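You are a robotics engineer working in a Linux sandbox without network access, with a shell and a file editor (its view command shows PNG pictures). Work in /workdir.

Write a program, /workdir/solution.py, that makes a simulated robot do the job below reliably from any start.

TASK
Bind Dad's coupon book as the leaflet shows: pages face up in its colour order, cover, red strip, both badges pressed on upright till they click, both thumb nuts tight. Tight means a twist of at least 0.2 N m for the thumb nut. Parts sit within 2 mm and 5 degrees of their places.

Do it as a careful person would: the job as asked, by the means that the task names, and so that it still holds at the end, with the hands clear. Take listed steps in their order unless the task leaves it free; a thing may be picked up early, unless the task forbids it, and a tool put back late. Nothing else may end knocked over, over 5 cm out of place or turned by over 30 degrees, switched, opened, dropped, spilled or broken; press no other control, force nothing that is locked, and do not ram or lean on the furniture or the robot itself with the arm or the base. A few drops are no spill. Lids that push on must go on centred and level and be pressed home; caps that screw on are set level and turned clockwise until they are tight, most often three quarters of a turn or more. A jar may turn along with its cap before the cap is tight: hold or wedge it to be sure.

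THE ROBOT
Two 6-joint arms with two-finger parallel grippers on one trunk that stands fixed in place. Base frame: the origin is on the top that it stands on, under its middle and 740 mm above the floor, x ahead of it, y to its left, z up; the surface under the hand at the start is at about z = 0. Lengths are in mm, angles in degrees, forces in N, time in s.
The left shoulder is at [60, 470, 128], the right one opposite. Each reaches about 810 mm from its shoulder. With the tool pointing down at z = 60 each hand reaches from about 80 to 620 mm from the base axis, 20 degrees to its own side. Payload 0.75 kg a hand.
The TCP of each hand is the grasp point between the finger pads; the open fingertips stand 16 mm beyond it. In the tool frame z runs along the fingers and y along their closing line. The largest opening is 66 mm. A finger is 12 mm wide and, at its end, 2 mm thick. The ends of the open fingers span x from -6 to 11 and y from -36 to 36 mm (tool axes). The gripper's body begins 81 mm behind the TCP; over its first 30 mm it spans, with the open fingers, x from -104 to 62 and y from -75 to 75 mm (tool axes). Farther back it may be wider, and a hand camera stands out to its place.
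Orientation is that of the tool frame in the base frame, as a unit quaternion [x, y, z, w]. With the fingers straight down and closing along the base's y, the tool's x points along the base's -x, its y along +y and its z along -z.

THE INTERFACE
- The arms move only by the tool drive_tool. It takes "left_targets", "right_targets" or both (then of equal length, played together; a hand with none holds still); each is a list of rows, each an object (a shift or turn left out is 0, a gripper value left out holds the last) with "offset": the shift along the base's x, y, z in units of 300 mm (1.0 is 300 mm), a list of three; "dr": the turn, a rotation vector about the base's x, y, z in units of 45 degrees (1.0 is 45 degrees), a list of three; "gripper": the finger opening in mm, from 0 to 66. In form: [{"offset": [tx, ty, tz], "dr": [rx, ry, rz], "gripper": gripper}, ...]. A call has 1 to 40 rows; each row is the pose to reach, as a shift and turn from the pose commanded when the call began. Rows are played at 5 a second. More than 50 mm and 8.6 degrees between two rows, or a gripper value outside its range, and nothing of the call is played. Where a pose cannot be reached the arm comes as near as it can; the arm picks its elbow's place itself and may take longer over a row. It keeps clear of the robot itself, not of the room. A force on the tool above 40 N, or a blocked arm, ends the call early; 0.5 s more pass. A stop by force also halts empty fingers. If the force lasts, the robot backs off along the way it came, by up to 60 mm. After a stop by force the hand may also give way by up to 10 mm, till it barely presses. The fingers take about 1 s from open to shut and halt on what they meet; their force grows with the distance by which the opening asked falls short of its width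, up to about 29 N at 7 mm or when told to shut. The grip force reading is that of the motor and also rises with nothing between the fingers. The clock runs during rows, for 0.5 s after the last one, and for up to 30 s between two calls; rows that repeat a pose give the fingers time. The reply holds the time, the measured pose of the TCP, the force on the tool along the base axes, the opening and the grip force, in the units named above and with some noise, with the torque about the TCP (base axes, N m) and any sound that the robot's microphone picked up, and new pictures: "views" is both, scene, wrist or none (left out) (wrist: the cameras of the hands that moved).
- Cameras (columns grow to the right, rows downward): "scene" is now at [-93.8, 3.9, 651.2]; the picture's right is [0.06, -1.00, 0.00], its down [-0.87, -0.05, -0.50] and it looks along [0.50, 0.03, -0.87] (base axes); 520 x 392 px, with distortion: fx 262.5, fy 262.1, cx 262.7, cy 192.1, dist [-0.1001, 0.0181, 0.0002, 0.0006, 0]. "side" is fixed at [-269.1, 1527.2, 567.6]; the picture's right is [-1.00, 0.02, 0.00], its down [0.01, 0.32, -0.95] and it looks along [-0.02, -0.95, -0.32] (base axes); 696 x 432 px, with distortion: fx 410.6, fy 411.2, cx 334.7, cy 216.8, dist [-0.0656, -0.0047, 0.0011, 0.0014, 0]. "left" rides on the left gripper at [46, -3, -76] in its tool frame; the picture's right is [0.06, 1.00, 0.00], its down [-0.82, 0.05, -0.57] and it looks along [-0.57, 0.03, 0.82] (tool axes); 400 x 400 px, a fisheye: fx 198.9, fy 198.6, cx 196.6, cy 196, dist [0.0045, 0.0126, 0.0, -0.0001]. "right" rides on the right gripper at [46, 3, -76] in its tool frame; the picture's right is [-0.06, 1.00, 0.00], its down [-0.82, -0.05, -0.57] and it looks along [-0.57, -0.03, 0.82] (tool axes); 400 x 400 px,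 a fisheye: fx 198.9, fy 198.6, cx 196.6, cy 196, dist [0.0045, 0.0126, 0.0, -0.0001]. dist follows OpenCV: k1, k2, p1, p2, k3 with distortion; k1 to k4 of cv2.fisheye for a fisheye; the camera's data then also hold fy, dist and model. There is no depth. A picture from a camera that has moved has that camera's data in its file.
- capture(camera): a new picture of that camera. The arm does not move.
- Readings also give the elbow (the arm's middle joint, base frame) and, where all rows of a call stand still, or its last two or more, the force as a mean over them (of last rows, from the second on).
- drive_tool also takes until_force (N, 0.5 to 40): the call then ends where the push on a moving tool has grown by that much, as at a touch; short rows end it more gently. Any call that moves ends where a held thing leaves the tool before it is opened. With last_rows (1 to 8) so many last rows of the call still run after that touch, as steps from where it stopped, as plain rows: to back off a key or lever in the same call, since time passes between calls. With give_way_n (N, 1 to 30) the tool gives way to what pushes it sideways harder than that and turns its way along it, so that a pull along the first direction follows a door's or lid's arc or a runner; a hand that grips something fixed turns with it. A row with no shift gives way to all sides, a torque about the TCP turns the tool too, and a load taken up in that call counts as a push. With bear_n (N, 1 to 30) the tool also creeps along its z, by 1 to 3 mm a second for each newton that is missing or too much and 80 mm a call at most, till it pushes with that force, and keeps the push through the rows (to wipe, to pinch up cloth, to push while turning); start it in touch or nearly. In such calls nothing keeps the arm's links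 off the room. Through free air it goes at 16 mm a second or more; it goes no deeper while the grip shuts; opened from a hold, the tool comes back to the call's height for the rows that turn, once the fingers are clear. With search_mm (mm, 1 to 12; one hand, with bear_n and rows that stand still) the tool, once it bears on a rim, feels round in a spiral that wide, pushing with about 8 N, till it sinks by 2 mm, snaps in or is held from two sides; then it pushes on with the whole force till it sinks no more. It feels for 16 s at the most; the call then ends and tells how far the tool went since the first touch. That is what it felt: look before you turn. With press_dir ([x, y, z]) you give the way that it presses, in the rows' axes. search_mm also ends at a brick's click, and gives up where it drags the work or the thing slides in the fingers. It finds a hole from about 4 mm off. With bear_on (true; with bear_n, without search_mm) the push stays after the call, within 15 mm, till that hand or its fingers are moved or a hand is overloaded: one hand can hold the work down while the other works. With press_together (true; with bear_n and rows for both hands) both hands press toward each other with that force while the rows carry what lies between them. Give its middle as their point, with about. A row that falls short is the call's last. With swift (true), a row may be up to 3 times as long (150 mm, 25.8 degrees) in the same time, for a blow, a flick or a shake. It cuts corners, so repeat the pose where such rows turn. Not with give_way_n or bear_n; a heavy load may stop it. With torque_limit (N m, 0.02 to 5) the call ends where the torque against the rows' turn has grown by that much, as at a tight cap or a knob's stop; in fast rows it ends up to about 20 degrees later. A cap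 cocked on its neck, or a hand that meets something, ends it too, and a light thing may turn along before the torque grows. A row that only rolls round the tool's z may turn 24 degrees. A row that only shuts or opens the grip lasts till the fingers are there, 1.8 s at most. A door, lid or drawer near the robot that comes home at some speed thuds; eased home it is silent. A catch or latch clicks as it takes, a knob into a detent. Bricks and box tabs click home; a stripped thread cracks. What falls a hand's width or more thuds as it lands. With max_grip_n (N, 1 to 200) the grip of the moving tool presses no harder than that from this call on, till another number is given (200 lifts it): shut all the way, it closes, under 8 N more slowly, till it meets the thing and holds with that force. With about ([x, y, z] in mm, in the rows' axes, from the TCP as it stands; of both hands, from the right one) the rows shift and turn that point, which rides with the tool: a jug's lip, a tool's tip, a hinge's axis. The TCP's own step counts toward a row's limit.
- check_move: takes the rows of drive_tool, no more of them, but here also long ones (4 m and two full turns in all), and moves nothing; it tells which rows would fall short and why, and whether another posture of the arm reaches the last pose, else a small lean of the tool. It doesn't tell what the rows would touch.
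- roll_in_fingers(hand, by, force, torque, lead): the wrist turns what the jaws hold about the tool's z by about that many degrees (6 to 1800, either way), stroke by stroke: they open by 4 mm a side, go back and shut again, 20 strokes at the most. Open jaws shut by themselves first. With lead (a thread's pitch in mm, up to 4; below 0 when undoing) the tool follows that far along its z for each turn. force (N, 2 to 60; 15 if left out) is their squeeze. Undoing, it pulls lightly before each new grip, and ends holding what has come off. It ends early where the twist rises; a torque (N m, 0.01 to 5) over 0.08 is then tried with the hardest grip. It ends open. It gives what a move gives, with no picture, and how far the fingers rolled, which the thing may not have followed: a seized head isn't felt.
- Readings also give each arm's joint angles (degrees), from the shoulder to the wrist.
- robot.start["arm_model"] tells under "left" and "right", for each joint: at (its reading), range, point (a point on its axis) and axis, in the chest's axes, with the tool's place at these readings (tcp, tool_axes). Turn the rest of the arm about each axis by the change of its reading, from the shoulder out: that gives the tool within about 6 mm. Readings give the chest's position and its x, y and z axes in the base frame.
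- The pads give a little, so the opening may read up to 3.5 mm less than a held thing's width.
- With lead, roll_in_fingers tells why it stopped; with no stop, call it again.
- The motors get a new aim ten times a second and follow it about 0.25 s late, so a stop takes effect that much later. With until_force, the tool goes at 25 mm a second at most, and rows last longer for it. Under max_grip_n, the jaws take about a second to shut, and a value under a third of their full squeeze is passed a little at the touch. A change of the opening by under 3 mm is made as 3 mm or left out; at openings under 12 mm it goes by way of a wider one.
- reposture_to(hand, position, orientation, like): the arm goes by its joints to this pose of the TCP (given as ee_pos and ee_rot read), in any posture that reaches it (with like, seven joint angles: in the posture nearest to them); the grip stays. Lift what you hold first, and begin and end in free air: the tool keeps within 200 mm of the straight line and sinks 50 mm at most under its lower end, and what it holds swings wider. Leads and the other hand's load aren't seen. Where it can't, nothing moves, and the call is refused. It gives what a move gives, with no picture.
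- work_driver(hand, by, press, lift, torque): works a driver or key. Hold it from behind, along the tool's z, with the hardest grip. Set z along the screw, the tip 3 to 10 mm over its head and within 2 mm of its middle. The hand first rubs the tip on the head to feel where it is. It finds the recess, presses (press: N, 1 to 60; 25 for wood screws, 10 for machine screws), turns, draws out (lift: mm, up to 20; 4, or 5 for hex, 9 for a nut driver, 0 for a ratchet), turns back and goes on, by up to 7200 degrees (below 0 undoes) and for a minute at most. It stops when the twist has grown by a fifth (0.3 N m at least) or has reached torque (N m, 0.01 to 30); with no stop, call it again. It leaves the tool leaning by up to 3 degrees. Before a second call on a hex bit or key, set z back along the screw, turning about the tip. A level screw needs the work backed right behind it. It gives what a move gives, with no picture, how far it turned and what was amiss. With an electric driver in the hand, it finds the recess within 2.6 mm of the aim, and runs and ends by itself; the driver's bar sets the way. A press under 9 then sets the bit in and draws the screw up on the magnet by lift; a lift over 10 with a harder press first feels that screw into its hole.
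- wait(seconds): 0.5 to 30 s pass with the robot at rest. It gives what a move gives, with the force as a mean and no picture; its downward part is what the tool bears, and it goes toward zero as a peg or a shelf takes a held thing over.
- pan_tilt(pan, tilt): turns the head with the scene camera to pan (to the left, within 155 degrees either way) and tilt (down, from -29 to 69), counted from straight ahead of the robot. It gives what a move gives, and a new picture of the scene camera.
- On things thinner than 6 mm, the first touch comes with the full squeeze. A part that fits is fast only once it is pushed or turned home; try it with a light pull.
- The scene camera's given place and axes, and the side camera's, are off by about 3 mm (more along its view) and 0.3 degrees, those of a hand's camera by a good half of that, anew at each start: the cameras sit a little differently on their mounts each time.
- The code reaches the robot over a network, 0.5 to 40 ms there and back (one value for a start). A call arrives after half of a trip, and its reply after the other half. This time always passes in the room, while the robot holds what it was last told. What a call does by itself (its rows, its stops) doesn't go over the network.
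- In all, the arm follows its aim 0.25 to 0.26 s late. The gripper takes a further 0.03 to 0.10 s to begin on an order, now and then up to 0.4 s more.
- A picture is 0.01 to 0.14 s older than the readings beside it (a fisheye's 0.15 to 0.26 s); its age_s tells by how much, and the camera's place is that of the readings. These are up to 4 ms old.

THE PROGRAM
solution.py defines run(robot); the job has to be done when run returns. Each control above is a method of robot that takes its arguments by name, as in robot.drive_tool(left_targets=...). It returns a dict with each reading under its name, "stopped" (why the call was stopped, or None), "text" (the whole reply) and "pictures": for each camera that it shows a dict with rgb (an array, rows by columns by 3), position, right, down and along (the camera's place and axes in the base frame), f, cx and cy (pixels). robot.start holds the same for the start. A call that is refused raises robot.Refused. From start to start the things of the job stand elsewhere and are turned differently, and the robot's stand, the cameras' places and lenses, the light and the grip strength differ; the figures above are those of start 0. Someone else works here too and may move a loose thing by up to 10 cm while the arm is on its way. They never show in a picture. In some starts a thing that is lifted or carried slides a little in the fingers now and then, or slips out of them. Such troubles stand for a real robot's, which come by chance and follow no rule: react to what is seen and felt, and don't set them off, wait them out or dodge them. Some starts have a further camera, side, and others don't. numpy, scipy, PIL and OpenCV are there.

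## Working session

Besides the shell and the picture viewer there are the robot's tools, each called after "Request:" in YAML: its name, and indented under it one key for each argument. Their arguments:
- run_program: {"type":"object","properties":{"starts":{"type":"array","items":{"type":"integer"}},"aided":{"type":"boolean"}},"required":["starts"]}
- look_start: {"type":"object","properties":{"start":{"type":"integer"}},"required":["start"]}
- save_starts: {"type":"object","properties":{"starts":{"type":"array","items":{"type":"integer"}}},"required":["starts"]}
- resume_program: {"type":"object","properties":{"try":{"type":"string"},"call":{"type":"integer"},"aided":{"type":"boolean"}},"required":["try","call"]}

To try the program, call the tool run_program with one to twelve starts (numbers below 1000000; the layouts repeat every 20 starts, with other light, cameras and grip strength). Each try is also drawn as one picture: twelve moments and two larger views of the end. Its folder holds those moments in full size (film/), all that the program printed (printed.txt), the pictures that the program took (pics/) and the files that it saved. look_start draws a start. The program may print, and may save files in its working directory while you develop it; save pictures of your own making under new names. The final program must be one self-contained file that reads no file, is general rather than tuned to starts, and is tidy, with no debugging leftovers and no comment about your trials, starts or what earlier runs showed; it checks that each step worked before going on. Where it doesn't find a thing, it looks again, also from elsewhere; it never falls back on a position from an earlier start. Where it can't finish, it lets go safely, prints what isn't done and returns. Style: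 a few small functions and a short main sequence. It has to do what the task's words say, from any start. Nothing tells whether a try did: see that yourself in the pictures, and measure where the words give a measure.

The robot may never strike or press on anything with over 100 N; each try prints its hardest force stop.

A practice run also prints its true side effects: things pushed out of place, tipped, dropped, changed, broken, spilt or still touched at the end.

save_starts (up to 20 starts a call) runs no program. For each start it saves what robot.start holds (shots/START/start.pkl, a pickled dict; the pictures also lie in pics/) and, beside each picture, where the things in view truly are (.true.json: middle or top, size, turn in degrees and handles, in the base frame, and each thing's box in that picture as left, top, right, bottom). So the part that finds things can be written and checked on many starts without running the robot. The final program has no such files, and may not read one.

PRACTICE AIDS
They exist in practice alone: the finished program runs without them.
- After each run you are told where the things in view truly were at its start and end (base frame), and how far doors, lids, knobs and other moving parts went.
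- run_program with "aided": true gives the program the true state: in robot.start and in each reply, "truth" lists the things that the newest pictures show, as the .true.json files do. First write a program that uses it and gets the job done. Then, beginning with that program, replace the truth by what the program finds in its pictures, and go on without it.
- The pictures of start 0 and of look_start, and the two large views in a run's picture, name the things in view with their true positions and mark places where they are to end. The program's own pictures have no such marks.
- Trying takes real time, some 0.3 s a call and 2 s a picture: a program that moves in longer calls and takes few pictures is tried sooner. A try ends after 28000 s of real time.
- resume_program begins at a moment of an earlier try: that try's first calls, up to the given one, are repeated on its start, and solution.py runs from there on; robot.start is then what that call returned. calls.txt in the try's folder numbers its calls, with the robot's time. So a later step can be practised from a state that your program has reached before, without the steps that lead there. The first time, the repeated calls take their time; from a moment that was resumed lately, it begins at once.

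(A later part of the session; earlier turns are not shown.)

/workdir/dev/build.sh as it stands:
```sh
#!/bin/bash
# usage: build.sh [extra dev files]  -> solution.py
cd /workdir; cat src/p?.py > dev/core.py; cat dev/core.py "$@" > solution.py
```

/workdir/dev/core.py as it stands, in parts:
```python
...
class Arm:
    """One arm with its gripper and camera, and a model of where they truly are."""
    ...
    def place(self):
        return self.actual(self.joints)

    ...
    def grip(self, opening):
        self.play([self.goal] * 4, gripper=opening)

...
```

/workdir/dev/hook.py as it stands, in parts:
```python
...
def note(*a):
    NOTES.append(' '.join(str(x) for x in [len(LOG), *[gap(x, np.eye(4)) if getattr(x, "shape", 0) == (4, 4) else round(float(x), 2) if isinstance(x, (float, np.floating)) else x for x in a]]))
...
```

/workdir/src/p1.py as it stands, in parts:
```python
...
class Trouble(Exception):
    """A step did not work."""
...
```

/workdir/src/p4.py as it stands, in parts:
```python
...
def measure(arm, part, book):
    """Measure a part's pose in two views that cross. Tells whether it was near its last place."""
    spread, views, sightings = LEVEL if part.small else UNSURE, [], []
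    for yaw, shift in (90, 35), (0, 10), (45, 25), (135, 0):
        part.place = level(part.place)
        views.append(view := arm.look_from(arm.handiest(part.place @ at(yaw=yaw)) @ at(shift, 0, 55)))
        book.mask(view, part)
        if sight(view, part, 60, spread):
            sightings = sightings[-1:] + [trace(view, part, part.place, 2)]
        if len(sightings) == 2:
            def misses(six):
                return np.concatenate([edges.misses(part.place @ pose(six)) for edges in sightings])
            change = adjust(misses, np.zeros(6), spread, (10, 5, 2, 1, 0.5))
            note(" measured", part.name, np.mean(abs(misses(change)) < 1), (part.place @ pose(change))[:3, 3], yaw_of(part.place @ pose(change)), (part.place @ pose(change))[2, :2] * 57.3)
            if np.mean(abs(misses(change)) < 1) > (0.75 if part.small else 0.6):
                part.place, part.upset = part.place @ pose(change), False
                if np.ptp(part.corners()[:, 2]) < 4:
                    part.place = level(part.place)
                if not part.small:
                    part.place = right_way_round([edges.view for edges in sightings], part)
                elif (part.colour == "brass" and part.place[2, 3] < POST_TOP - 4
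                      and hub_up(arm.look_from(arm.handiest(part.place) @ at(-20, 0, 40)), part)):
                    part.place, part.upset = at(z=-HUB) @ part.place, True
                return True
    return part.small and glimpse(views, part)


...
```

View /workdir/v/a.png

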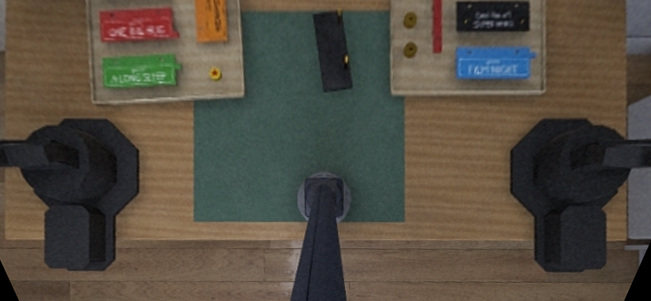

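```bash
cd /workdir && sed -i 's/@ at(-20, 0, 40)), part)/@ at(-30, 0, 40)), part)/' src/p4.py && cat > dev/x2.py <<'EOF'


RNG = []; DROPS = {}; NOW = [None]
_play, _travel, _fit, _locate, _tighten = Arm.play, Arm.travel, fit, locate, tighten
def travel(self, target, **o):
    if not RNG: RNG.append(np.random.default_rng(int(self.robot.start['pictures']['left']['rgb'].sum())))
    self.drop = self.held is not None and DROPS.get(NOW[0].name, 0) < 1 + NOW[0].small and RNG[0].random() < (0.8 if NOW[0].width < 30 else 0.5)
    return _travel(self, target, **o)
def play(self, path, **o):
    if getattr(self, 'drop', False) and len(path) > 9:
        self.drop = False; DROPS[NOW[0].name] = DROPS.get(NOW[0].name, 0) + 1
        k = RNG[0].integers(3, len(path) - 2)
        _play(self, path[:k], **o); _play(self, path[k:k + 3], gripper=min(66, self.opening + 10))
        note('DROP', self.place[:3, 3]); self.grip(0)
        raise Trouble('let fall')
    self.drop = False
    return _play(self, path, **o)
Arm.play, Arm.travel = play, travel
def fit(arms, part, *a):
    NOW[0] = part; return _fit(arms, part, *a)
def locate(arm, part, book):
    _locate(arm, part, book)
    key = 'thumb nut' if 'nut' in part.name else 'page' if 'page' in part.name else 'front' if part.name == 'cover' else part.name
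    T = arm.reply.get('truth') or []; T = T if isinstance(T, list) else T['things']
    T = sorted([t for t in T if key in t['name']], key=lambda t: norm(np.array(t['centre']) - part.place[:3, 3]))
    if part is NOW[0]: note('TRUTH', part.name, part.upset, part.place[:3, 3], [[t[k] for k in ('centre', 'tilt', 'yaw')] for t in T[:1]])
def tighten(arm, nut, book):
    if arm.side > 0: _tighten(arm, nut, book)
EOF
dev/build.sh dev/x2.py dev/hook.py; python3 -c "import solution"
```

```text
(no output)
```

Request:
run_program:
  starts: [80,89,92,93,87,69]
  aided: true

```text
start 80: the program ran to its end; ended at 2486 s after 1159 calls; force stops 2, the hardest at 48 N; side effects: bk tray b is still touched; picture: runs/034_start80/film.png
truly, at the start (base frame, mm): book back board middle [318.0, 81.0, 23.0], turned -31.0 degrees; coupon page middle [339.0, 404.0, 20.0], turned -88.0 degrees; coupon page middle [380.0, 267.0, 20.0], turned 2.0 degrees; coupon page middle [445.0, -281.0, 20.0], turned -90.0 degrees; coupon page middle [249.0, 401.0, 20.0], turned -88.0 degrees; coupon page middle [265.0, -281.0, 20.0], turned -90.0 degrees; coupon page middle [429.0, 408.0, 20.0], turned -88.0 degrees; book front board middle [355.0, -275.0, 22.0], turned -90.0 degrees; spine strip middle [355.0, -168.0, 21.0], turned 0.0 degrees; star badge middle [244.0, 261.0, 11.0], turned -88.0 degrees; thumb nut middle [169.0, -262.0, 7.0], turned 20.0 degrees; heart badge middle [455.0, -117.0, 11.0], turned -90.0 degrees; thumb nut middle [350.0, -117.0, 13.0], turned -90.0 degrees; page tray middle [341.0, 360.0, 9.0], turned -88.0 degrees; cover tray middle [355.0, -230.0, 9.0], turned -90.0 degrees; red t-shirt middle [629.0, 460.0, 35.0], its own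 corners (two of the hem, then the upper outer ends) [[548.0, 465.0, 2.0], [624.0, 483.0, 1.0], [645.0, 362.0, 1.0], [568.0, 533.0, 3.0]], the middle of its top edge [720.0, 407.0, 2.0], 17% lying open
truly, at the end (base frame, mm): book back board middle [227.0, -30.0, 23.0], turned -180.0 degrees; coupon page middle [226.0, -30.0, 9.0], turned -179.0 degrees; coupon page middle [226.0, -30.0, 12.0], turned -179.0 degrees; coupon page middle [226.0, -30.0, 15.0], turned -179.0 degrees; coupon page middle [226.0, -29.0, 18.0], turned -179.0 degrees; coupon page middle [227.0, -30.0, 21.0], turned -180.0 degrees; coupon page middle [227.0, -30.0, 24.0], turned -180.0 degrees; book front board middle [233.0, -30.0, 29.0], turned -180.0 degrees; spine strip middle [233.0, -51.0, 31.0], turned -180.0 degrees; star badge middle [287.0, -17.0, 33.0], turned -178.0 degrees; thumb nut middle [221.0, -66.0, 12.0], turned -179.0 degrees; heart badge middle [179.0, -18.0, 33.0], turned 180.0 degrees; thumb nut middle [278.0, -49.0, 46.0], turned -113.0 degrees; cover tray middle [364.0, -230.0, 9.0], turned -89.0 degrees; page tray middle [341.0, 360.0, 9.0], turned -88.0 degrees; red t-shirt middle [629.0, 460.0, 35.0], its own corners (two of the hem, then the upper outer ends) [[548.0, 465.0, 2.0], [624.0, 483.0, 1.0], [645.0, 362.0, 1.0], [568.0, 533.0, 3.0]], the middle of its top edge [720.0, 407.0, 2.0], 17% lying open
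truly, parts that move: blue gift mailer left front ear turns from 90 (shut) to 0 (open) degrees: -0 at the start, -0 to -0 on the way, -0 at the end; blue gift mailer left outer wall turns from 90 (shut) to 0 (open) degrees: -0 at the start, -0 to -0 on the way, -0 at the end
orange page: let fall
orange page: stopped in row 3 (right hand): the force on the tool passed its limit at 40 N (the readings are f
orange page: the orange page has shifted in the fingers
blue page: let fall
strip: let fall
star badge: let fall
star badge: let fall
heart badge: let fall
heart badge: let fall
first thumb nut: let fall
first thumb nut: let fall
first thumb nut: [ 352. -110.   70.] is out of the left arm's reach
second thumb nut: the second thumb nut is not to be seen
second thumb nut: the second thumb nut is not to be seen
second thumb nut: stopped in row 6 (right hand): the force on the tool passed its limit at 48 N (the readings 
second thumb nut: row 1 steps farther than a row can; nothing moved
second thumb nut: row 1 steps farther than a row can; nothing moved
second thumb nut: row 1 steps farther than a row can; nothing moved
Not done: second thumb nut (the second thumb nut does not get into its place).

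start 89: the program ran to its end; ended at 1298 s after 596 calls; force stops 0; side effects: none; picture: runs/034_start89/film.png
truly, at the start (base frame, mm): book back board middle [321.0, 70.0, 23.0], turned -154.0 degrees; coupon page middle [355.0, 364.0, 20.0], turned -90.0 degrees; coupon page middle [391.0, 225.0, 20.0], turned 0.0 degrees; coupon page middle [445.0, -331.0, 20.0], turned -90.0 degrees; coupon page middle [265.0, 364.0, 20.0], turned -90.0 degrees; coupon page middle [265.0, -331.0, 20.0], turned -90.0 degrees; coupon page middle [445.0, 364.0, 20.0], turned -90.0 degrees; book front board middle [355.0, -325.0, 22.0], turned -90.0 degrees; spine strip middle [355.0, -218.0, 21.0], turned 0.0 degrees; star badge middle [255.0, 225.0, 11.0], turned -90.0 degrees; thumb nut middle [179.0, -251.0, 7.0], turned 107.0 degrees; heart badge middle [455.0, -167.0, 11.0], turned -90.0 degrees; thumb nut middle [350.0, -167.0, 13.0], turned -90.0 degrees; page tray middle [355.0, 320.0, 9.0], turned -90.0 degrees; cover tray middle [355.0, -280.0, 9.0], turned -90.0 degrees; coupon book leaflet middle [615.0, 20.0, 133.0], turned -90.0 degrees
truly, at the end (base frame, mm): book back board middle [265.0, -4.0, 23.0], turned -177.0 degrees; coupon page middle [264.0, -4.0, 9.0], turned -177.0 degrees; coupon page middle [265.0, -4.0, 12.0], turned -177.0 degrees; coupon page middle [266.0, -5.0, 15.0], turned -177.0 degrees; coupon page middle [264.0, -5.0, 18.0], turned -176.0 degrees; coupon page middle [264.0, -5.0, 21.0], turned -176.0 degrees; coupon page middle [265.0, -5.0, 24.0], turned -177.0 degrees; book front board middle [271.0, -4.0, 29.0], turned -177.0 degrees; spine strip middle [301.0, -21.0, 31.0], turned 91.0 degrees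; star badge middle [255.0, 225.0, 11.0], turned -90.0 degrees; thumb nut middle [179.0, -251.0, 7.0], turned 107.0 degrees; heart badge middle [455.0, -167.0, 11.0], turned -90.0 degrees; thumb nut middle [350.0, -167.0, 13.0], turned -90.0 degrees; page tray middle [355.0, 320.0, 9.0], turned -90.0 degrees; cover tray middle [355.0, -280.0, 9.0], turned -90.0 degrees; red t-shirt middle [629.0, 410.0, 35.0], its own corners (two of the hem, then the upper outer ends) [[548.0, 415.0, 2.0], [624.0, 433.0, 1.0], [645.0, 312.0, 1.0], [568.0, 483.0, 3.0]], the middle of its top edge [721.0, 357.0, 2.0], 17% lying open
back board: let fall
red page: let fall
orange page: let fall
orange page: [266.  17.  81.] is out of the right arm's reach
green page: let fall
blue page: let fall
white page: let fall
strip: let fall
strip: stopped in row 3 (left hand): the held thing left the tool
strip: the fingers missed the strip
strip: the fingers missed the strip
strip: the fingers missed the strip
strip: the fingers missed the strip
Not done: strip, star badge, heart badge, first thumb nut, second thumb nut (the strip does not get into its p

start 92: the program ran to its end; ended at 2054 s after 969 calls; force stops 1, the hardest at 43 N; side effects: none; picture: runs/034_start92/film.png
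truly, at the start (base frame, mm): book back board middle [282.0, 6.0, 23.0], turned 163.0 degrees; coupon page middle [340.0, 351.0, 20.0], turned -91.0 degrees; coupon page middle [375.0, 212.0, 20.0], turned -1.0 degrees; coupon page middle [445.0, -331.0, 20.0], turned -90.0 degrees; coupon page middle [250.0, 352.0, 20.0], turned -91.0 degrees; coupon page middle [265.0, -331.0, 20.0], turned -90.0 degrees; coupon page middle [430.0, 350.0, 20.0], turned -91.0 degrees; book front board middle [355.0, -325.0, 22.0], turned -90.0 degrees; spine strip middle [355.0, -218.0, 21.0], turned 0.0 degrees; star badge middle [239.0, 213.0, 11.0], turned -91.0 degrees; thumb nut middle [294.0, -164.0, 13.0], turned 28.0 degrees; heart badge middle [455.0, -167.0, 11.0], turned -90.0 degrees; thumb nut middle [350.0, -167.0, 13.0], turned -90.0 degrees; page tray middle [340.0, 307.0, 9.0], turned -91.0 degrees; coupon book leaflet middle [618.0, 28.0, 133.0], turned -90.0 degrees; cover tray middle [355.0, -280.0, 9.0], turned -90.0 degrees
truly, at the end (base frame, mm): book back board middle [240.0, 18.0, 23.0], turned 179.0 degrees; coupon page middle [241.0, 17.0, 9.0], turned 179.0 degrees; coupon page middle [240.0, 18.0, 12.0], turned 179.0 degrees; coupon page middle [241.0, 17.0, 15.0], turned 179.0 degrees; coupon page middle [241.0, 18.0, 18.0], turned 179.0 degrees; coupon page middle [241.0, 17.0, 21.0], turned 179.0 degrees; coupon page middle [241.0, 18.0, 24.0], turned 179.0 degrees; book front board middle [246.0, 18.0, 29.0], turned 179.0 degrees; spine strip middle [245.0, -2.0, 31.0], turned -1.0 degrees; star badge middle [301.0, 29.0, 33.0], turned 180.0 degrees; thumb nut middle [201.0, -1.0, 46.0], turned 87.0 degrees; heart badge middle [193.0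, 31.0, 33.0], turned 179.0 degrees; thumb nut middle [291.0, -3.0, 46.0], turned 21.0 degrees; page tray middle [340.0, 308.0, 9.0], turned -91.0 degrees; cover tray middle [355.0, -280.0, 9.0], turned -90.0 degrees; red t-shirt middle [629.0, 410.0, 35.0], its own corners (two of the hem, then the upper outer ends) [[548.0, 415.0, 2.0], [624.0, 433.0, 1.0], [645.0, 312.0, 1.0], [568.0, 483.0, 3.0]], the middle of its top edge [721.0, 357.0, 2.0], 17% lying open
back board: let fall
red page: let fall
yellow page: let fall
green page: let fall
green page: stopped in row 6 (right hand): the held thing left the tool
green page: stopped in row 4 (left hand): the held thing left the tool
green page: the book has moved
star badge: let fall
heart badge: let fall
heart badge: let fall
first thumb nut: let fall
first thumb nut: let fall
second thumb nut: let fall
second thumb nut: let fall
second thumb nut: stopped in row 10 (right hand): the force on the tool passed its limit at 43 N (the readings
second thumb nut: the fingers missed the second thumb nut
The book is bound.

start 93: the program ran to its end; ended at 1534 s after 710 calls; force stops 0; side effects: none; picture: runs/034_start93/film.png
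truly, at the start (base frame, mm): book back board middle [322.0, -12.0, 23.0], turned -81.0 degrees; coupon page middle [341.0, 343.0, 20.0], turned -92.0 degrees; coupon page middle [372.0, 203.0, 20.0], turned -2.0 degrees; coupon page middle [437.0, -327.0, 20.0], turned -91.0 degrees; coupon page middle [251.0, 346.0, 20.0], turned -92.0 degrees; coupon page middle [257.0, -325.0, 20.0], turned -91.0 degrees; coupon page middle [431.0, 340.0, 20.0], turned -92.0 degrees; book front board middle [347.0, -320.0, 22.0], turned -91.0 degrees; spine strip middle [348.0, -213.0, 21.0], turned -1.0 degrees; star badge middle [236.0, 207.0, 11.0], turned -92.0 degrees; thumb nut middle [259.0, -161.0, 13.0], turned -91.0 degrees; heart badge middle [449.0, -163.0, 11.0], turned -91.0 degrees; thumb nut middle [344.0, -162.0, 13.0], turned -91.0 degrees; cover tray middle [347.0, -275.0, 9.0], turned -91.0 degrees; page tray middle [339.0, 299.0, 9.0], turned -92.0 degrees; coupon book leaflet middle [618.0, 34.0, 133.0], turned -90.0 degrees
truly, at the end (base frame, mm): book back board middle [222.0, -16.0, 23.0], turned 176.0 degrees; coupon page middle [223.0, -16.0, 9.0], turned 177.0 degrees; coupon page middle [223.0, -16.0, 12.0], turned 177.0 degrees; coupon page middle [222.0, -17.0, 15.0], turned 176.0 degrees; coupon page middle [223.0, -16.0, 18.0], turned 176.0 degrees; coupon page middle [223.0, -16.0, 21.0], turned 176.0 degrees; coupon page middle [224.0, -16.0, 24.0], turned 175.0 degrees; book front board middle [229.0, -16.0, 29.0], turned 176.0 degrees; spine strip middle [228.0, -36.0, 31.0], turned -4.0 degrees; star badge middle [273.0, -15.0, 33.0], turned -41.0 degrees; thumb nut middle [259.0, -162.0, 13.0], turned -90.0 degrees; heart badge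 middle [449.0, -163.0, 11.0], turned -91.0 degrees; thumb nut middle [344.0, -162.0, 13.0], turned -90.0 degrees; page tray middle [339.0, 299.0, 9.0], turned -92.0 degrees; cover tray middle [348.0, -275.0, 9.0], turned -91.0 degrees; red t-shirt middle [629.0, 410.0, 35.0], its own corners (two of the hem, then the upper outer ends) [[548.0, 415.0, 2.0], [624.0, 433.0, 1.0], [645.0, 312.0, 1.0], [568.0, 483.0, 3.0]], the middle of its top edge [721.0, 357.0, 2.0], 17% lying open
back board: let fall
orange page: let fall
orange page: stopped in row 9 (left hand): the held thing left the tool
blue page: let fall
strip: let fall
star badge: let fall
star badge: the fingers missed the star badge
star badge: let fall
star badge: [255. 106.  70.] is out of the right arm's reach
star badge: the star badge has moved
star badge: stopped in row 4 (left hand): the held thing left the tool
Not done: star badge, heart badge, first thumb nut, second thumb nut (the star badge does not get into its pla

start 87: the program ran to its end; ended at 2941 s after 1335 calls; force stops 0; side effects: none; picture: runs/034_start87/film.png
truly, at the start (base frame, mm): book back board middle [305.0, -111.0, 23.0], turned 139.0 degrees; coupon page middle [341.0, 257.0, 20.0], turned -100.0 degrees; coupon page middle [352.0, 114.0, 20.0], turned -10.0 degrees; coupon page middle [440.0, -435.0, 20.0], turned -91.0 degrees; coupon page middle [253.0, 273.0, 20.0], turned -100.0 degrees; coupon page middle [260.0, -432.0, 20.0], turned -91.0 degrees; coupon page middle [430.0, 241.0, 20.0], turned -100.0 degrees; book front board middle [350.0, -428.0, 22.0], turned -91.0 degrees; spine strip middle [351.0, -321.0, 21.0], turned -1.0 degrees; star badge middle [218.0, 138.0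, 11.0], turned -100.0 degrees; thumb nut middle [292.0, -281.0, 13.0], turned -173.0 degrees; heart badge middle [452.0, -271.0, 11.0], turned -91.0 degrees; thumb nut middle [347.0, -269.0, 13.0], turned -91.0 degrees; page tray middle [333.0, 214.0, 9.0], turned -100.0 degrees; coupon book leaflet middle [619.0, -105.0, 133.0], turned -89.0 degrees; cover tray middle [351.0, -383.0, 9.0], turned -91.0 degrees
truly, at the end (base frame, mm): book back board middle [237.0, -26.0, 23.0], turned 179.0 degrees; coupon page middle [237.0, -26.0, 9.0], turned 179.0 degrees; coupon page middle [237.0, -26.0, 12.0], turned 179.0 degrees; coupon page middle [238.0, -26.0, 15.0], turned 179.0 degrees; coupon page middle [237.0, -26.0, 18.0], turned 179.0 degrees; coupon page middle [237.0, -26.0, 21.0], turned 179.0 degrees; coupon page middle [237.0, -25.0, 24.0], turned 179.0 degrees; book front board middle [243.0, -26.0, 29.0], turned 179.0 degrees; spine strip middle [243.0, -46.0, 31.0], turned 179.0 degrees; star badge middle [18.0, 205.0, 11.0], turned -178.0 degrees; thumb nut middle [292.0, -281.0, 13.0], turned -173.0 degrees; heart badge middle [452.0, -271.0, 11.0], turned -91.0 degrees; thumb nut middle [347.0, -270.0, 13.0], turned -91.0 degrees; cover tray middle [351.0, -383.0, 9.0], turned -91.0 degrees; page tray middle [281.0, 250.0, 9.0], turned -93.0 degrees; red t-shirt middle [629.0, 310.0, 35.0], its own corners (two of the hem, then the upper outer ends) [[548.0, 315.0, 2.0], [624.0, 333.0, 1.0], [645.0, 212.0, 1.0], [568.0, 383.0, 3.0]], the middle of its top edge [721.0, 257.0, 2.0], 17% lying open
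truly, parts that move: blue gift mailer right front ear turns from 90 (shut) to 0 (open) degrees: -0 at the start, -0 to -0 on the way, -0 at the end; blue gift mailer right inner wall turns from 90 (shut) to 0 (open) degrees: 0 at the start, 0 to 0 on the way, 0 at the end; blue gift mailer left front ear turns from 90 (shut) to 0 (open) degrees: -0 at the start, -0 to -0 on the way, -0 at the end; blue gift mailer front wall turns from 90 (shut) to 0 (open) degrees: 0 at the start, 0 to 0 on the way, 0 at the end
orange page: let fall
yellow page: let fall
green page: let fall
strip: let fall
star badge: let fall
star badge: the star badge does not come face up
star badge: the star badge does not come face up
star badge: the star badge does not come face up
star badge: the star badge does not come face up
star badge: the star badge does not come face up
Not done: star badge, heart badge, first thumb nut, second thumb nut (the star badge does not get into its pla

start 69: the program ran to its end; ended at 1707 s after 810 calls; force stops 0; side effects: none; picture: runs/034_start69/film.png
truly, at the start (base frame, mm): book back board middle [321.0, 70.0, 23.0], turned -154.0 degrees; coupon page middle [355.0, 364.0, 20.0], turned -90.0 degrees; coupon page middle [391.0, 225.0, 20.0], turned 0.0 degrees; coupon page middle [445.0, -331.0, 20.0], turned -90.0 degrees; coupon page middle [265.0, 364.0, 20.0], turned -90.0 degrees; coupon page middle [265.0, -331.0, 20.0], turned -90.0 degrees; coupon page middle [445.0, 364.0, 20.0], turned -90.0 degrees; book front board middle [355.0, -325.0, 22.0], turned -90.0 degrees; spine strip middle [355.0, -218.0, 21.0], turned 0.0 degrees; star badge middle [255.0, 225.0, 11.0], turned -90.0 degrees; thumb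 nut middle [179.0, -251.0, 7.0], turned 107.0 degrees; heart badge middle [455.0, -167.0, 11.0], turned -90.0 degrees; thumb nut middle [350.0, -167.0, 13.0], turned -90.0 degrees; cover tray middle [355.0, -280.0, 9.0], turned -90.0 degrees; page tray middle [355.0, 320.0, 9.0], turned -90.0 degrees; coupon book leaflet middle [615.0, 20.0, 133.0], turned -90.0 degrees
truly, at the end (base frame, mm): 
green page: let fall
blue page: let fall
white page: let fall
cover: let fall
strip: let fall
star badge: let fall
heart badge: let fall
heart badge: let fall
first thumb nut: let fall
first thumb nut: let fall
first thumb nut: [134. -89.  70.] is out of the right arm's reach
first thumb nut: [135. -89.  70.] is out of the right arm's reach
first thumb nut: [134. -89.  70.] is out of the right arm's reach
first thumb nut: [134. -89.  70.] is out of the right arm's reach
Not done: first thumb nut, second thumb nut (the first thumb nut does not get into its place).
```

```bash
cd /workdir; grep -h -A1 "measured strip" runs/031_start6[01]/notes.txt | cut -c1-150; grep -h "TRUTH strip" runs/034*/notes.txt | cut -c1-150; echo; grep -v "settle\|sink\|scene\| see " runs/034_start87/notes.txt | awk '/===== star/{c++} c>=1' | head -60 | cut -c1-190
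```

```text
309  measured strip 1.0 [ 355.98 -170.03   23.24] 0.05 [-0.52 -0.71]
309   facing [[34.78, 25.75], [103.15, 104.79]]
--
339  measured strip 0.98 [233.89  -8.01  37.87] -179.9 [-0.25 -5.63]
339   facing [[120.42, 143.85], [24.76, 27.32]]
--
350  measured strip 1.0 [232.26 -10.15  33.34] -179.88 [-0.7   0.05]
350   facing [[131.56, 151.88], [25.86, 27.86]]
--
359  measured strip 0.99 [237.25  -7.78  34.61] 179.33 [-0.04  0.9 ]
359   facing [[141.08, 153.44], [21.02, 33.99]]
--
396  measured strip 0.98 [232.5   -9.96  33.62] -179.87 [-0.14  1.87]
396   facing [[123.68, 145.2], [23.91, 27.58]]
--
313  measured strip 1.0 [ 342.48 -213.97   22.96] 1.15 [ 0.02 -0.45]
313   facing [[41.34, 27.36], [92.2, 91.94]]
--
344  measured strip 0.96 [237.19 -24.05  34.9 ] 179.25 [ 1.38 -0.89]
344   facing [[98.84, 136.61], [25.21, 30.16]]
--
353  measured strip 0.96 [237.28 -23.68  33.  ] 179.74 [ 0.11 -1.19]
353   facing [[130.6, 129.84], [34.09, 36.1]]
--
390  measured strip 0.97 [236.99 -23.64  34.81] 179.45 [ 0.9  -0.69]
390   facing [[101.61, 142.63], [27.32, 35.04]]
420 TRUTH strip False [ 355.54 -213.17   22.95] [[[355.0, -218.0, 21.0], 0, 0.0]]
443 TRUTH strip False [ 318.18 -146.26   17.97] [[[318.0, -151.0, 15.0], 8, 38.0]]
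475 TRUTH strip False [233.97 -16.99  37.3 ] [[[236.0, -21.0, 35.0], 0, -177.0]]
487 TRUTH strip False [233.14 -17.95  33.06] [[[235.0, -22.0, 31.0], 0, -177.0]]
433 TRUTH strip False [ 356.32 -160.36   23.24] [[[355.0, -168.0, 21.0], 0, 0.0]]
457 TRUTH strip False [257.12  46.91  29.74] [[[249.0, 39.0, 26.0], 20, 66.0]]
491 TRUTH strip False [239.44 -14.79  34.61] [[[231.0, -21.0, 31.0], 0, 175.0]]
401 TRUTH strip False [ 349.97 -313.61   23.32] [[[352.0, -321.0, 21.0], 0, -1.0]]
424 TRUTH strip False [268.53 -78.59  26.23] [[[272.0, -84.0, 23.0], 17, 111.0]]
449 TRUTH strip False [239.02 -39.71  38.85] [[[243.0, -46.0, 35.0], 3, 179.0]]
461 TRUTH strip False [239.02 -39.48  34.37] [[[243.0, -46.0, 31.0], 0, 179.0]]
477 TRUTH strip False [ 356.78 -217.2    23.28] [[[354.0, -218.0, 21.0], 0, -1.0]]
501 TRUTH strip False [259.85 -17.27  34.94] [[[257.0, -17.0, 31.0], 0, 77.0]]
517 TRUTH strip False [264.99 -19.11  33.69] [[[264.0, -21.0, 31.0], 0, 88.0]]
538 TRUTH strip False [278.79 -19.17  33.39] [[[276.0, -19.0, 31.0], 0, 89.0]]
562 TRUTH strip False [292.67 -16.62  33.58] [[[292.0, -18.0, 31.0], 0, 91.0]]
580 TRUTH strip False [295.23 -19.6   32.8 ] [[[293.0, -20.0, 31.0], 0, 91.0]]
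470 TRUTH strip False [ 361.38 -218.24   22.61] [[[355.0, -218.0, 21.0], 0, 0.0]]
503 TRUTH strip False [241.29 -14.82  37.03] [[[236.0, -15.0, 35.0], 2, -4.0]]
514 TRUTH strip False [240.95 -16.43  32.64] [[[235.0, -17.0, 31.0], 0, -4.0]]
441 TRUTH strip False [ 349.37 -205.52   23.53] [[[348.0, -212.0, 21.0], 0, -1.0]]
466 TRUTH strip False [ 340.45 -186.87   10.81] [[[340.0, -194.0, 9.0], 0, 6.0]]
500 TRUTH strip False [224.51 -17.71  33.91] [[[226.0, -24.0, 31.0], 0, 0.0]]

461 ===== star badge left 800.5
466  measured star badge 1.0 [215.65 141.59  13.2 ] -10.75 [-0.02 -0.  ]
466 TRUTH star badge False [215.65 141.59  13.2 ] [[[218.0, 138.0, 11.0], 0, -100.0]]
470  measured strip 0.99 [241.06 -40.97  33.81] 178.74 [0.07 0.02]
470   facing [[121.07, 126.89], [14.36, 18.56]]
470  SEATED? star badge [-80.1  151.74 -24.6    0.     0.    80.51]
478  gripped star badge 20.6 [ -1.8    0.24   5.19   0.1   -0.06 -14.76]
479   held star badge 1.0 [ -1.86   0.25   5.19   0.1   -0.05 -14.19]
482 DROP [231.75  40.99  67.88]
483 PRINT star badge: let fall
485 ===== star badge left 1048.2
493   glimpse star badge [223.47  79.7   13.93] [-1.47 -0.43  0.11  0.67 -0.12  0.44 -0.37  0.88] [0.56 0.5  0.56 0.36]
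493 TRUTH star badge True [223.47  79.7   13.93] [[[226.0, 76.0, 11.0], 84, -175.0]]
495   glimpse star badge [222.47  79.7   13.93] [-0.  0.] [0.48]
500  took star badge 14.7 [-1.08  2.83 -2.75  0.14 -0.21 -2.51] 2.6
504    ease [-2.9, -3.0, 2.7] [  9.65 201.88  11.89]
504  left star badge 7.8 [ -0.35   1.88   0.89  -0.69 -52.67  -2.12] 2.7 [129.94  22.01 121.91 -40.86  77.65 150.24]
514   glimpse star badge [ 15.74 200.38  12.6 ] [-0.31  0.91 -0.44 -0.57 -0.56  0.06  0.21  0.12] [0.24 0.17 0.23 0.45]
516 SEARCH star badge [129. 113.  15.   0.   0.   0.]
524   glimpse star badge [152.63  58.09  19.06] [ -39.04    1.2     0.57   -0.81  136.81   -4.6  -101.16   37.77] [-1.    0.   -0.91 -1.  ]
526 SEARCH star badge [129. 113.  15.   0.   0. -24.]
534   glimpse star badge [123.12  94.67  77.11] [  68.06    0.51 -117.33   -2.56  111.48   -2.13  -93.2    38.66] [-1.   -0.96 -1.   -1.  ]
536 SEARCH star badge [ 17. 204.  15.   0.   0.  24.]
544   glimpse star badge [ 15.81 200.79  13.28] [-0.37 -0.12  0.08 -0.19 -0.19 -0.02  0.09  0.4 ] [0.29 0.24 0.33 0.37]
544 TRUTH star badge True [ 15.81 200.79  13.28] [[[21.0, 200.0, 11.0], 90, -2.0]]
546   glimpse star badge [ 16.81 201.79  13.28] [-0. -0.] [0.15]
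552  took star badge 8.3 [-1.01  0.46 -2.57  0.14 37.65  0.39] 4.0
554  left star badge 8.3 [  1.69   3.55  -1.98   1.69 -52.25  -1.76] 4.4 [128.87  22.68 121.14 -39.41  78.03 148.53]
564   glimpse star badge [ 15.26 204.56  12.09] [-1.02  0.54  0.56 -0.03 -0.23 -0.69  0.84  0.21] [0.43 0.4  0.3  0.34]
564 TRUTH star badge True [ 15.26 204.56  12.09] [[[21.0, 203.0, 11.0], 82, 3.0]]
566   glimpse star badge [ 16.26 205.56  12.09] [-0. -0.] [0.39]
572  took star badge 8.3 [-1.33  0.71 -2.43  0.13 37.9   0.63] 1.6
574  left star badge 8.3 [  2.28   5.68  -1.45   2.17 -51.89  -1.65] 4.6 [128.72  22.29 121.39 -38.91  77.99 148.16]
584   glimpse star badge [ 11.77 206.85  13.13] [-0.22  0.2   0.11 -0.39 -0.16  0.58  0.75 -0.15] [0.4  0.37 0.33 0.34]
584 TRUTH star badge True [ 11.77 206.85  13.13] [[[17.0, 206.0, 11.0], 82, 160.0]]
586   glimpse star badge [ 12.77 207.85  13.13] [-0. -0.] [0.36]
592  took star badge 8.3 [-0.39  1.09 -3.45 -0.1  37.42  0.05] 3.7
595    ease [-1.2, -2.8, 5.9] [ 11.77 204.39  10.29]
595  left star badge 8.3 [  1.77   4.39  -0.71   1.57 -52.13  -2.71] 5.9 [129.11  22.14 121.67 -39.64  77.78 147.94]
605   glimpse star badge [ 10.78 205.6   12.58] [-0.29  0.55 -0.82 -0.58  0.11  0.81  0.46 -0.13] [0.45 0.37 0.36 0.38]
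605 TRUTH star badge True [ 10.78 205.6   12.58] [[[16.0, 205.0, 11.0], 82, -178.0]]
607   glimpse star badge [ 11.78 206.6   12.58] [-0. -0.] [0.39]
613  took star badge 8.3 [-1.34  0.59 -3.06  0.25 37.64  0.4 ] 3.4
616    ease [-1.6, -1.8, 7.5] [ 11.51 204.51   9.36]
616  left star badge 8.3 [  1.51   4.51  -1.64   1.81 -52.4   -2.24] 7.5 [129.08  22.61 121.31 -39.44  78.11 148.26]
626   glimpse star badge [ 10.53 205.36  13.03] [-0.67  0.87 -0.55 -0.1   0.17 -0.6   0.03 -0.  ] [0.41 0.36 0.35 0.3 ]
626 TRUTH star badge True [ 10.53 205.36  13.03] [[[16.0, 205.0, 11.0], 82, -20.0]]
628   glimpse star badge [ 11.52 206.36  13.03] [-0. -0.] [0.39]
634  took star badge 8.1 [-1.36  0.97 -2.63  0.14 37.54  0.75] 2.3
636  left star badge 8.1 [  2.78   4.96  -2.07   1.81 -52.3   -1.89] 4.6 [128.87  22.54 121.5  -39.42  77.93 148.51]
646   glimpse star badge [ 12.99 205.81  11.72] [ 0.    0.27  0.22  0.22  0.17  0.29  0.83 -0.4 ] [0.45 0.39 0.3  0.36]
646 TRUTH star badge True [ 12.99 205.81  11.72] [[[18.0, 205.0, 11.0], 82, 4.0]]
648   glimpse star badge [ 13.99 206.81  11.72] [-0. -0.] [0.37]
653  took star badge 8.3 [ 0.28  0.77 -2.32  0.26 37.07  1.1 ] 3.3
657    ease [-1.1, -2.0, 8.1] [ 12.04 203.61  11.14]
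657  left star badge 8.3 [  2.04   3.61   0.14   0.86 -52.41  -2.  ] 8.1 [129.2   22.11 121.7  -39.99  77.88 148.99]
667   glimpse star badge [ 11.29 204.56  12.07] [-1.02  0.54  0.57 -0.03 -0.23 -0.7   0.84  0.21] [0.44 0.38 0.34 0.35]
667 TRUTH star badge True [ 11.29 204.56  12.07] [[[16.0, 204.0, 11.0], 82, 160.0]]
669   glimpse star badge [ 12.29 205.56  12.07] [-0. -0.] [0.4]
675  took star badge 8.3 [-2.04  1.99 -2.76  0.13 38.15  0.16] 3.3
```

```bash
cd /workdir && f() { grep -v "settle\|sink\|scene\| see \|facing\|measured\|ease\|SEATED\|hub" runs/034_start$1/notes.txt | awk "/===== $2/{c++} c>=$3" | head -$4 | cut -c1-170; echo; }; f 80 second 1 34;  f 69 first 2 22; f 89 strip 2 16
```

```text
961 ===== second thumb nut right 2059.4
969   glimpse second thumb nut [384.81 -58.27  15.22] [  31.03  -14.31  -13.37   -0.27   78.25   15.8  -140.12    0.15] [-1.   -0.34 -1.   -0.2 ]
971 SEARCH second thumb nut [ 378.  -152.    20.     0.     0.    -0.5]
979   glimpse second thumb nut [ 408.99 -100.55   13.64] [  27.84  -10.05  -12.12    0.37   81.39   16.78 -139.19    0.16] [-1.   -0.14 -1.   -0.24]
981 SEARCH second thumb nut [ 327.  -150.    20.     0.     0.    -0.5]
989   glimpse second thumb nut [ 357.02 -100.13   14.24] [  35.01  -10.85  -10.2    -0.5    81.93   15.87 -140.32    0.35] [-1.   -0.15 -1.   -0.2 ]
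991 SEARCH second thumb nut [270.  -13.   20.    0.    0.   -0.5]
999   glimpse second thumb nut [224.3  -45.94  20.77] [-1.44  1.16  1.6   2.84  1.66 -3.78  2.56 -0.7 ] [0.53 0.45 0.56 0.1 ]
999 TRUTH second thumb nut True [224.3  -45.94  20.77] [[[222.0, -52.0, 12.0], 90, 178.0]]
1001   glimpse second thumb nut [219.3  -46.94  20.76] [0. 0.] [0.22]
1006  took second thumb nut 0.0 [-1.1   1.25 13.17  0.02 -1.58  0.52] 1.2
1009  left second thumb nut 0.0 [  5.88  -3.37  -2.4   -1.33 -52.61   0.48] 4.5 [128.51  21.17 122.13 -36.22  79.74 146.13]
1019   glimpse second thumb nut [ -33.7  -237.13   29.5 ] [  -7.66 -123.9   -22.89   25.01    9.22   28.91    7.13  -10.12] [-1.   -0.93 -1.   -0.37]
1021 SEARCH second thumb nut [-128.  -231.    20.     0.     0.    -0.5]
1029   glimpse second thumb nut [-158.12 -173.96   16.35] [-26.47  -2.49   4.96  -0.02  66.   -59.3  -87.59  42.8 ] [-1.  0. -1. -1.]
1031 SEARCH second thumb nut [ 328.  -150.    20.     0.     0.    -0.5]
1039   glimpse second thumb nut [ 355.5  -103.63   15.56] [  31.9   -15.59  -17.24   -0.46   80.03   11.49 -133.56    0.15] [-1.   -0.53 -1.   -0.43]
1041 SEARCH second thumb nut [146.  -61.   20.    0.    0.   -0.5]
1049   glimpse second thumb nut [158.44 -13.5   11.89] [  -7.11    2.18   -4.6    -2.66   -0.54   -0.63 -118.98    8.85] [ 0.09  0.46  0.23 -0.26]
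1051 SEARCH second thumb nut [ 367.  -232.    20.     0.     0.    -0.5]
1059   glimpse second thumb nut [ 419.9  -207.72   13.2 ] [  0.24 -42.57 -42.35  23.04  44.01  17.22  -3.14  -1.2 ] [-1.   -1.   -1.   -0.03]
1061 SEARCH second thumb nut [-128.  -231.    20.     0.     0.    -0.5]
1069   glimpse second thumb nut [-157.44 -213.34   12.48] [-26.32 -50.19 -91.76   0.48 -56.52  -9.42 -58.19  12.29] [-1. -1. -1. -1.]
1071 SEARCH second thumb nut [397.  253.   20.    0.    0.   -0.5]
1071 PRINT second thumb nut: the second thumb nut is not to be seen
1071 ===== second thumb nut right 2302.8
1079   glimpse second thumb nut [ -30.41 -235.72   42.82] [  -4.04 -117.33  -22.41   28.05    5.71   30.81    6.76   -8.1 ] [-1.   -0.87 -1.   -0.22]
1081 SEARCH second thumb nut [-128.  -234.    20.     0.     0.    -0.5]
1089   glimpse second thumb nut [-157.02 -175.92   19.13] [-28.41   1.13   2.37  -0.68 100.57 -31.15 -91.83  45.51] [-1.  0. -1. -1.]
1091 SEARCH second thumb nut [ 328.  -150.    20.     0.     0.    -0.5]
1099   glimpse second thumb nut [360.61 -95.24  12.16] [  29.99   -7.33   -7.84    0.16   83.24   19.69 -142.7     0.33] [-1.    0.   -1.   -0.18]
1101 SEARCH second thumb nut [146.  -61.   20.    0.    0.   -0.5]
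1109   glimpse second thumb nut [159.4  -11.71   7.24] [  -3.8     1.87   -4.     -2.03   -0.65   -0.58 -121.14    6.85] [ 0.12  0.42  0.23 -0.42]
1111 SEARCH second thumb nut [348.  251.   20.    0.    0.   -0.5]

686 ===== first thumb nut right 1446.0
694   glimpse first thumb nut [181.35  15.47  28.35] [ 0.73 -0.66  1.28  0.66 -0.16 -0.12 -2.92  0.07] [0. 0. 0. 0.]
696 SEARCH first thumb nut [185.64 -93.66  20.     0.     0.    -0.5 ]
702 TRUTH first thumb nut True [186.19 -95.96   2.95] []
704   glimpse first thumb nut [188.19 -95.96   2.95] [-0. -0.] [0.89]
709  took first thumb nut 24.8 [ 0.6  -0.83 -1.44  0.15  0.08 -0.13] 6.0
713  left first thumb nut 23.2 [  3.78  -1.23  -2.68  -0.33 -51.91   0.63] 2.4 [128.83  21.39 122.32 -39.98  78.29 151.92]
721 TRUTH first thumb nut True [  12.66 -201.18    2.94] [[[14.0, -203.0, 7.0], 180, -110.0]]
723   glimpse first thumb nut [  11.66 -201.18    2.94] [0. 0.] [0.94]
730  took first thumb nut 23.2 [-0.88  0.86 -0.85  0.27 37.97 -0.38] 4.6
732  left first thumb nut 23.2 [  2.28  -2.49  -0.72  -1.51 -51.72   1.6 ] 3.2 [128.86  21.17 121.94 -39.25  78.91 150.1 ]
742   glimpse first thumb nut [   9.6  -203.02   11.31] [ 0.36 -0.39 -0.09 -0.42  0.4  -0.45 -0.68 -0.22] [0.74 0.77 0.76 0.67]
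742 TRUTH first thumb nut True [   9.6  -203.02   11.31] [[[8.0, -205.0, 12.0], 90, -89.0]]
744   glimpse first thumb nut [   8.6  -203.02   11.31] [0. 0.] [0.95]
750  took first thumb nut 23.2 [-0.89 -0.43 -1.82 -0.31 38.01 -0.12] 4.3
752  left first thumb nut 23.2 [  3.01  -3.63  -0.68  -1.51 -51.88   1.36] 2.8 [128.89  21.14 122.13 -39.23  78.98 150.42]
760 TRUTH first thumb nut False [  10.91 -204.11   13.61] [[[12.0, -206.0, 7.0], 0, -67.0]]
778  gripped first thumb nut 24.8 [ -1.87  -0.77  12.71  -0.23   0.07 104.84]
779   held first thumb nut 1.0 [ -1.67   0.11  12.75  -0.23   0.08 104.88]
782 DROP [171.18 -26.94  66.04]
783 PRINT first thumb nut: let fall
785 ===== first thumb nut right 1659.6

496 ===== strip left 924.6
501 TRUTH strip False [259.85 -17.27  34.94] [[[257.0, -17.0, 31.0], 0, 77.0]]
509  gripped strip 15.0 [-3.93  3.92  1.41  0.14  0.02  0.4 ]
510 PRINT strip: stopped in row 3 (left hand): the held thing left the tool
512 ===== strip right 1083.5
517 TRUTH strip False [264.99 -19.11  33.69] [[[264.0, -21.0, 31.0], 0, 88.0]]
529  gripped strip 0.0 [ -1.78   1.29 -13.23   0.48  -1.01 179.56]
529 PRINT strip: the fingers missed the strip
531 ===== strip left 1115.3
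538 TRUTH strip False [278.79 -19.17  33.39] [[[276.0, -19.0, 31.0], 0, 89.0]]
552  gripped strip 0.0 [-2.61  1.78  0.21 -0.53  0.31  0.09]
552 PRINT strip: the fingers missed the strip
555 ===== strip right 1158.0
562 TRUTH strip False [292.67 -16.62  33.58] [[[292.0, -18.0, 31.0], 0, 91.0]]
572  gripped strip 0.0 [  -1.73    1.34  -13.52   -0.47    0.74 -179.89]
572 PRINT strip: the fingers missed the strip
```

```bash
cd /workdir && f() { grep -v "settle\|sink\|scene\| see \|facing\|measured\|ease\|SEATED\|hub" runs/034_start$1/notes.txt | awk "/===== $2/{c++} c>=$3" | head -$4 | cut -c1-150; echo; }; f 93 star 2 40; f 80 first 2 30
```

```text
525 ===== star badge right 1083.6
530 TRUTH star badge False [230.73  49.94   9.97] [[[233.0, 44.0, 5.0], 0, -153.0]]
544  gripped star badge 0.0 [ -2.95  -3.3   -3.32  -1.38  -0.02 -75.62]
544 PRINT star badge: the fingers missed the star badge
546 ===== star badge left 1134.4
551 TRUTH star badge False [237.44  70.81   9.31] [[[233.0, 66.0, 5.0], 0, -152.0]]
564  gripped star badge 21.1 [-0.81 -0.21  5.49 -0.11 -0.08 45.58]
565   held star badge 1.0 [ 0.95  0.2   5.53 -0.1  -0.07 45.66]
568 DROP [231.84 -26.73  68.2 ]
569 PRINT star badge: let fall
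571 ===== star badge right 1180.2
580   glimpse star badge [249.54 -25.83  86.78] [   3.21   -0.16 -113.31   -9.57  -71.45   -0.9  -107.6    26.58] [-0.95 -1.   -0.96 -0.98]
582 SEARCH star badge [253.25 102.82  15.     0.     0.   -12.  ]
590   glimpse star badge [254.92 105.72  10.14] [ 0.39  0.1   0.14  1.37  0.15 -1.02 -0.07  0.34] [0.7  0.74 0.68 0.79]
590 TRUTH star badge True [254.92 105.72  10.14] [[[257.0, 99.0, 5.0], 180, 151.0]]
590 PRINT star badge: [255. 106.  70.] is out of the right arm's reach
590 ===== star badge left 1232.7
599   glimpse star badge [261.92 104.76   8.7 ] [-0.12 -0.3   0.04 -0.57 -0.14 -0.35 -0.12  1.02] [0.84 0.68 0.67 0.68]
599 TRUTH star badge True [261.92 104.76   8.7 ] [[[257.0, 99.0, 5.0], 180, 151.0]]
601   glimpse star badge [261.92 104.76   8.7 ] [0. 0.] [0.66]
607  took star badge 19.5 [ 2.01  1.26 -1.33  0.16 -0.32 -0.2 ] 5.6
611  left star badge 19.5 [  7.19   7.08   1.38   3.61 -53.14  -1.4 ] 1.2 [128.46  22.42 120.81 -38.38  80.32 153.62]
621   glimpse star badge [ 23.54 206.99   7.45] [ 0.19 -0.19  0.15 -0.22 -0.74  0.13 -0.2   0.59] [0.89 0.77 0.64 0.7 ]
621 TRUTH star badge True [ 23.54 206.99   7.45] [[[22.0, 205.0, 5.0], 180, 156.0]]
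623   glimpse star badge [ 24.54 207.99   7.45] [-0. -0.] [0.82]
629  took star badge 19.5 [-1.43  1.72 -2.93  0.14 37.6   0.18] 4.4
632  left star badge 19.5 [  7.89  10.26  -1.87   5.4  -53.3   -3.53] 9.6 [128.53  22.99 121.02 -38.01  80.27 151.47]
642   glimpse star badge [ 17.9  211.1   13.69] [ 0.18 -0.02 -0.32 -0.39 -0.16  0.22 -0.44 -0.  ] [0.34 0.63 0.42 0.72]
642 TRUTH star badge True [ 17.9  211.1   13.69] [[[17.0, 210.0, 11.0], 82, 70.0]]
644   glimpse star badge [ 18.9  211.1   13.68] [ 0. -0.] [0.63]
650  took star badge 20.6 [-0.47  0.76 -2.02  0.27 37.5   0.64] 2.3
652  left star badge 20.7 [  7.49  10.5   -1.06   5.02 -52.9   -2.35] 3.6 [128.4   22.66 121.   -37.68  80.22 152.29]
658 TRUTH star badge False [ 23.32 209.96   7.76] [[[21.0, 208.0, 5.0], 0, 23.0]]
665 PRINT star badge: the star badge has moved
665 ===== star badge left 1443.4
669 TRUTH star badge False [  7.24 274.26   8.13] [[[6.0, 272.0, 5.0], 0, 25.0]]
683  gripped star badge 21.0 [-1.03 -0.47  6.78  0.24  0.25 44.1 ]
684   held star badge 0.95 [-0.14  0.14  6.78  0.25  0.26 44.14]
687   held star badge 0.95 [-0.44  0.21  6.32  0.27  0.26 48.33]
687   base 0.99 [-0.04 -0.47  0.02  0.03  0.    0.04]

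829 ===== first thumb nut right 1781.2
835 TRUTH first thumb nut False [ 190.09 -170.02   14.2 ] [[[189.0, -177.0, 7.0], 0, 37.0]]
852  gripped first thumb nut 23.0 [ -1.35   0.57   3.05   0.44   0.02 106.64]
853   held first thumb nut 0.93 [ -1.39  -0.05   3.1    0.44   0.03 106.53]
856 DROP [229.56   0.72  66.75]
857 PRINT first thumb nut: let fall
859 ===== first thumb nut left 1724.7
868   glimpse first thumb nut [226.58 -29.06  22.48] [-0.4   1.94  3.36  0.46  0.37  2.93  1.84 -0.32] [0.7  0.58 0.56 0.64]
868 TRUTH first thumb nut True [226.58 -29.06  22.48] [[[219.0, -35.0, 12.0], 90, 162.0]]
870   glimpse first thumb nut [224.58 -30.06  22.47] [0. 0.] [0.34]
875  took first thumb nut 0.0 [ 3.89 -1.09 12.8  -0.98 -0.09 -0.83] 9.5
878  left first thumb nut 0.0 [ -1.46  -0.27  -2.07   0.16 -50.89  -0.37] 5.0 [128.12  20.65 121.87 -34.98  78.58 151.81]
888   glimpse first thumb nut [ 13.98 230.15  93.78] [ -47.04 -150.36   -3.91    3.95    7.84  -90.56   -5.06   -3.14] [-0.77 -0.13 -1.   -0.44]
890 SEARCH first thumb nut [-126.   114.    20.     0.     0.    -0.5]
898   glimpse first thumb nut [-119.8   144.27   93.38] [ -42.7  -152.91   -3.04   -0.82   16.4   -89.32   -6.28   -7.7 ] [-0.76 -0.18 -1.   -0.52]
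900 SEARCH first thumb nut [ 328.  -150.    20.     0.     0.    -0.5]
907 TRUTH first thumb nut False [ 350.76 -109.15   20.31] [[[350.0, -117.0, 13.0], 0, -90.0]]
919   glimpse heart badge [182.84 -28.44  33.77] [ 0.66 -0.64  0.01  0.37  0.49  0.33  0.41  0.47] [1.   1.   1.   0.92]
919 PRINT first thumb nut: [ 352. -110.   70.] is out of the left arm's reach
919 ===== first thumb nut right 1953.4
926 TRUTH first thumb nut False [ 350.86 -109.29   20.18] [[[350.0, -117.0, 13.0], 0, -90.0]]
943  gripped first thumb nut 23.2 [ -3.28   0.55  11.57  -0.     0.32 -14.8 ]
944   held first thumb nut 0.93 [ -3.07  -0.11  11.86   0.     0.3  -14.31]
947   held first thumb nut 0.9 [ -3.24  -0.14  11.99   0.01   0.3  -13.8 ]
953   held first thumb nut 0.93 [-3.19 -0.13 11.88  0.01  0.    1.54]
953  PROBE first thumb nut -7.3 [ 1.11 -0.25 -7.3  -0.   -0.13  1.56]
961 TRUTH first thumb nut False [278.71 -29.89  52.  ] [[[279.0, -37.0, 46.0], 0, -116.0]]
961 CHECKPOINT 12
961 ===== second thumb nut right 2059.4
969   glimpse second thumb nut [384.81 -58.27  15.22] [  31.03  -14.31  -13.37   -0.27   78.25   15.8  -140.12    0.15] [-1.   -0.34 -1.   -0.2 ]
```

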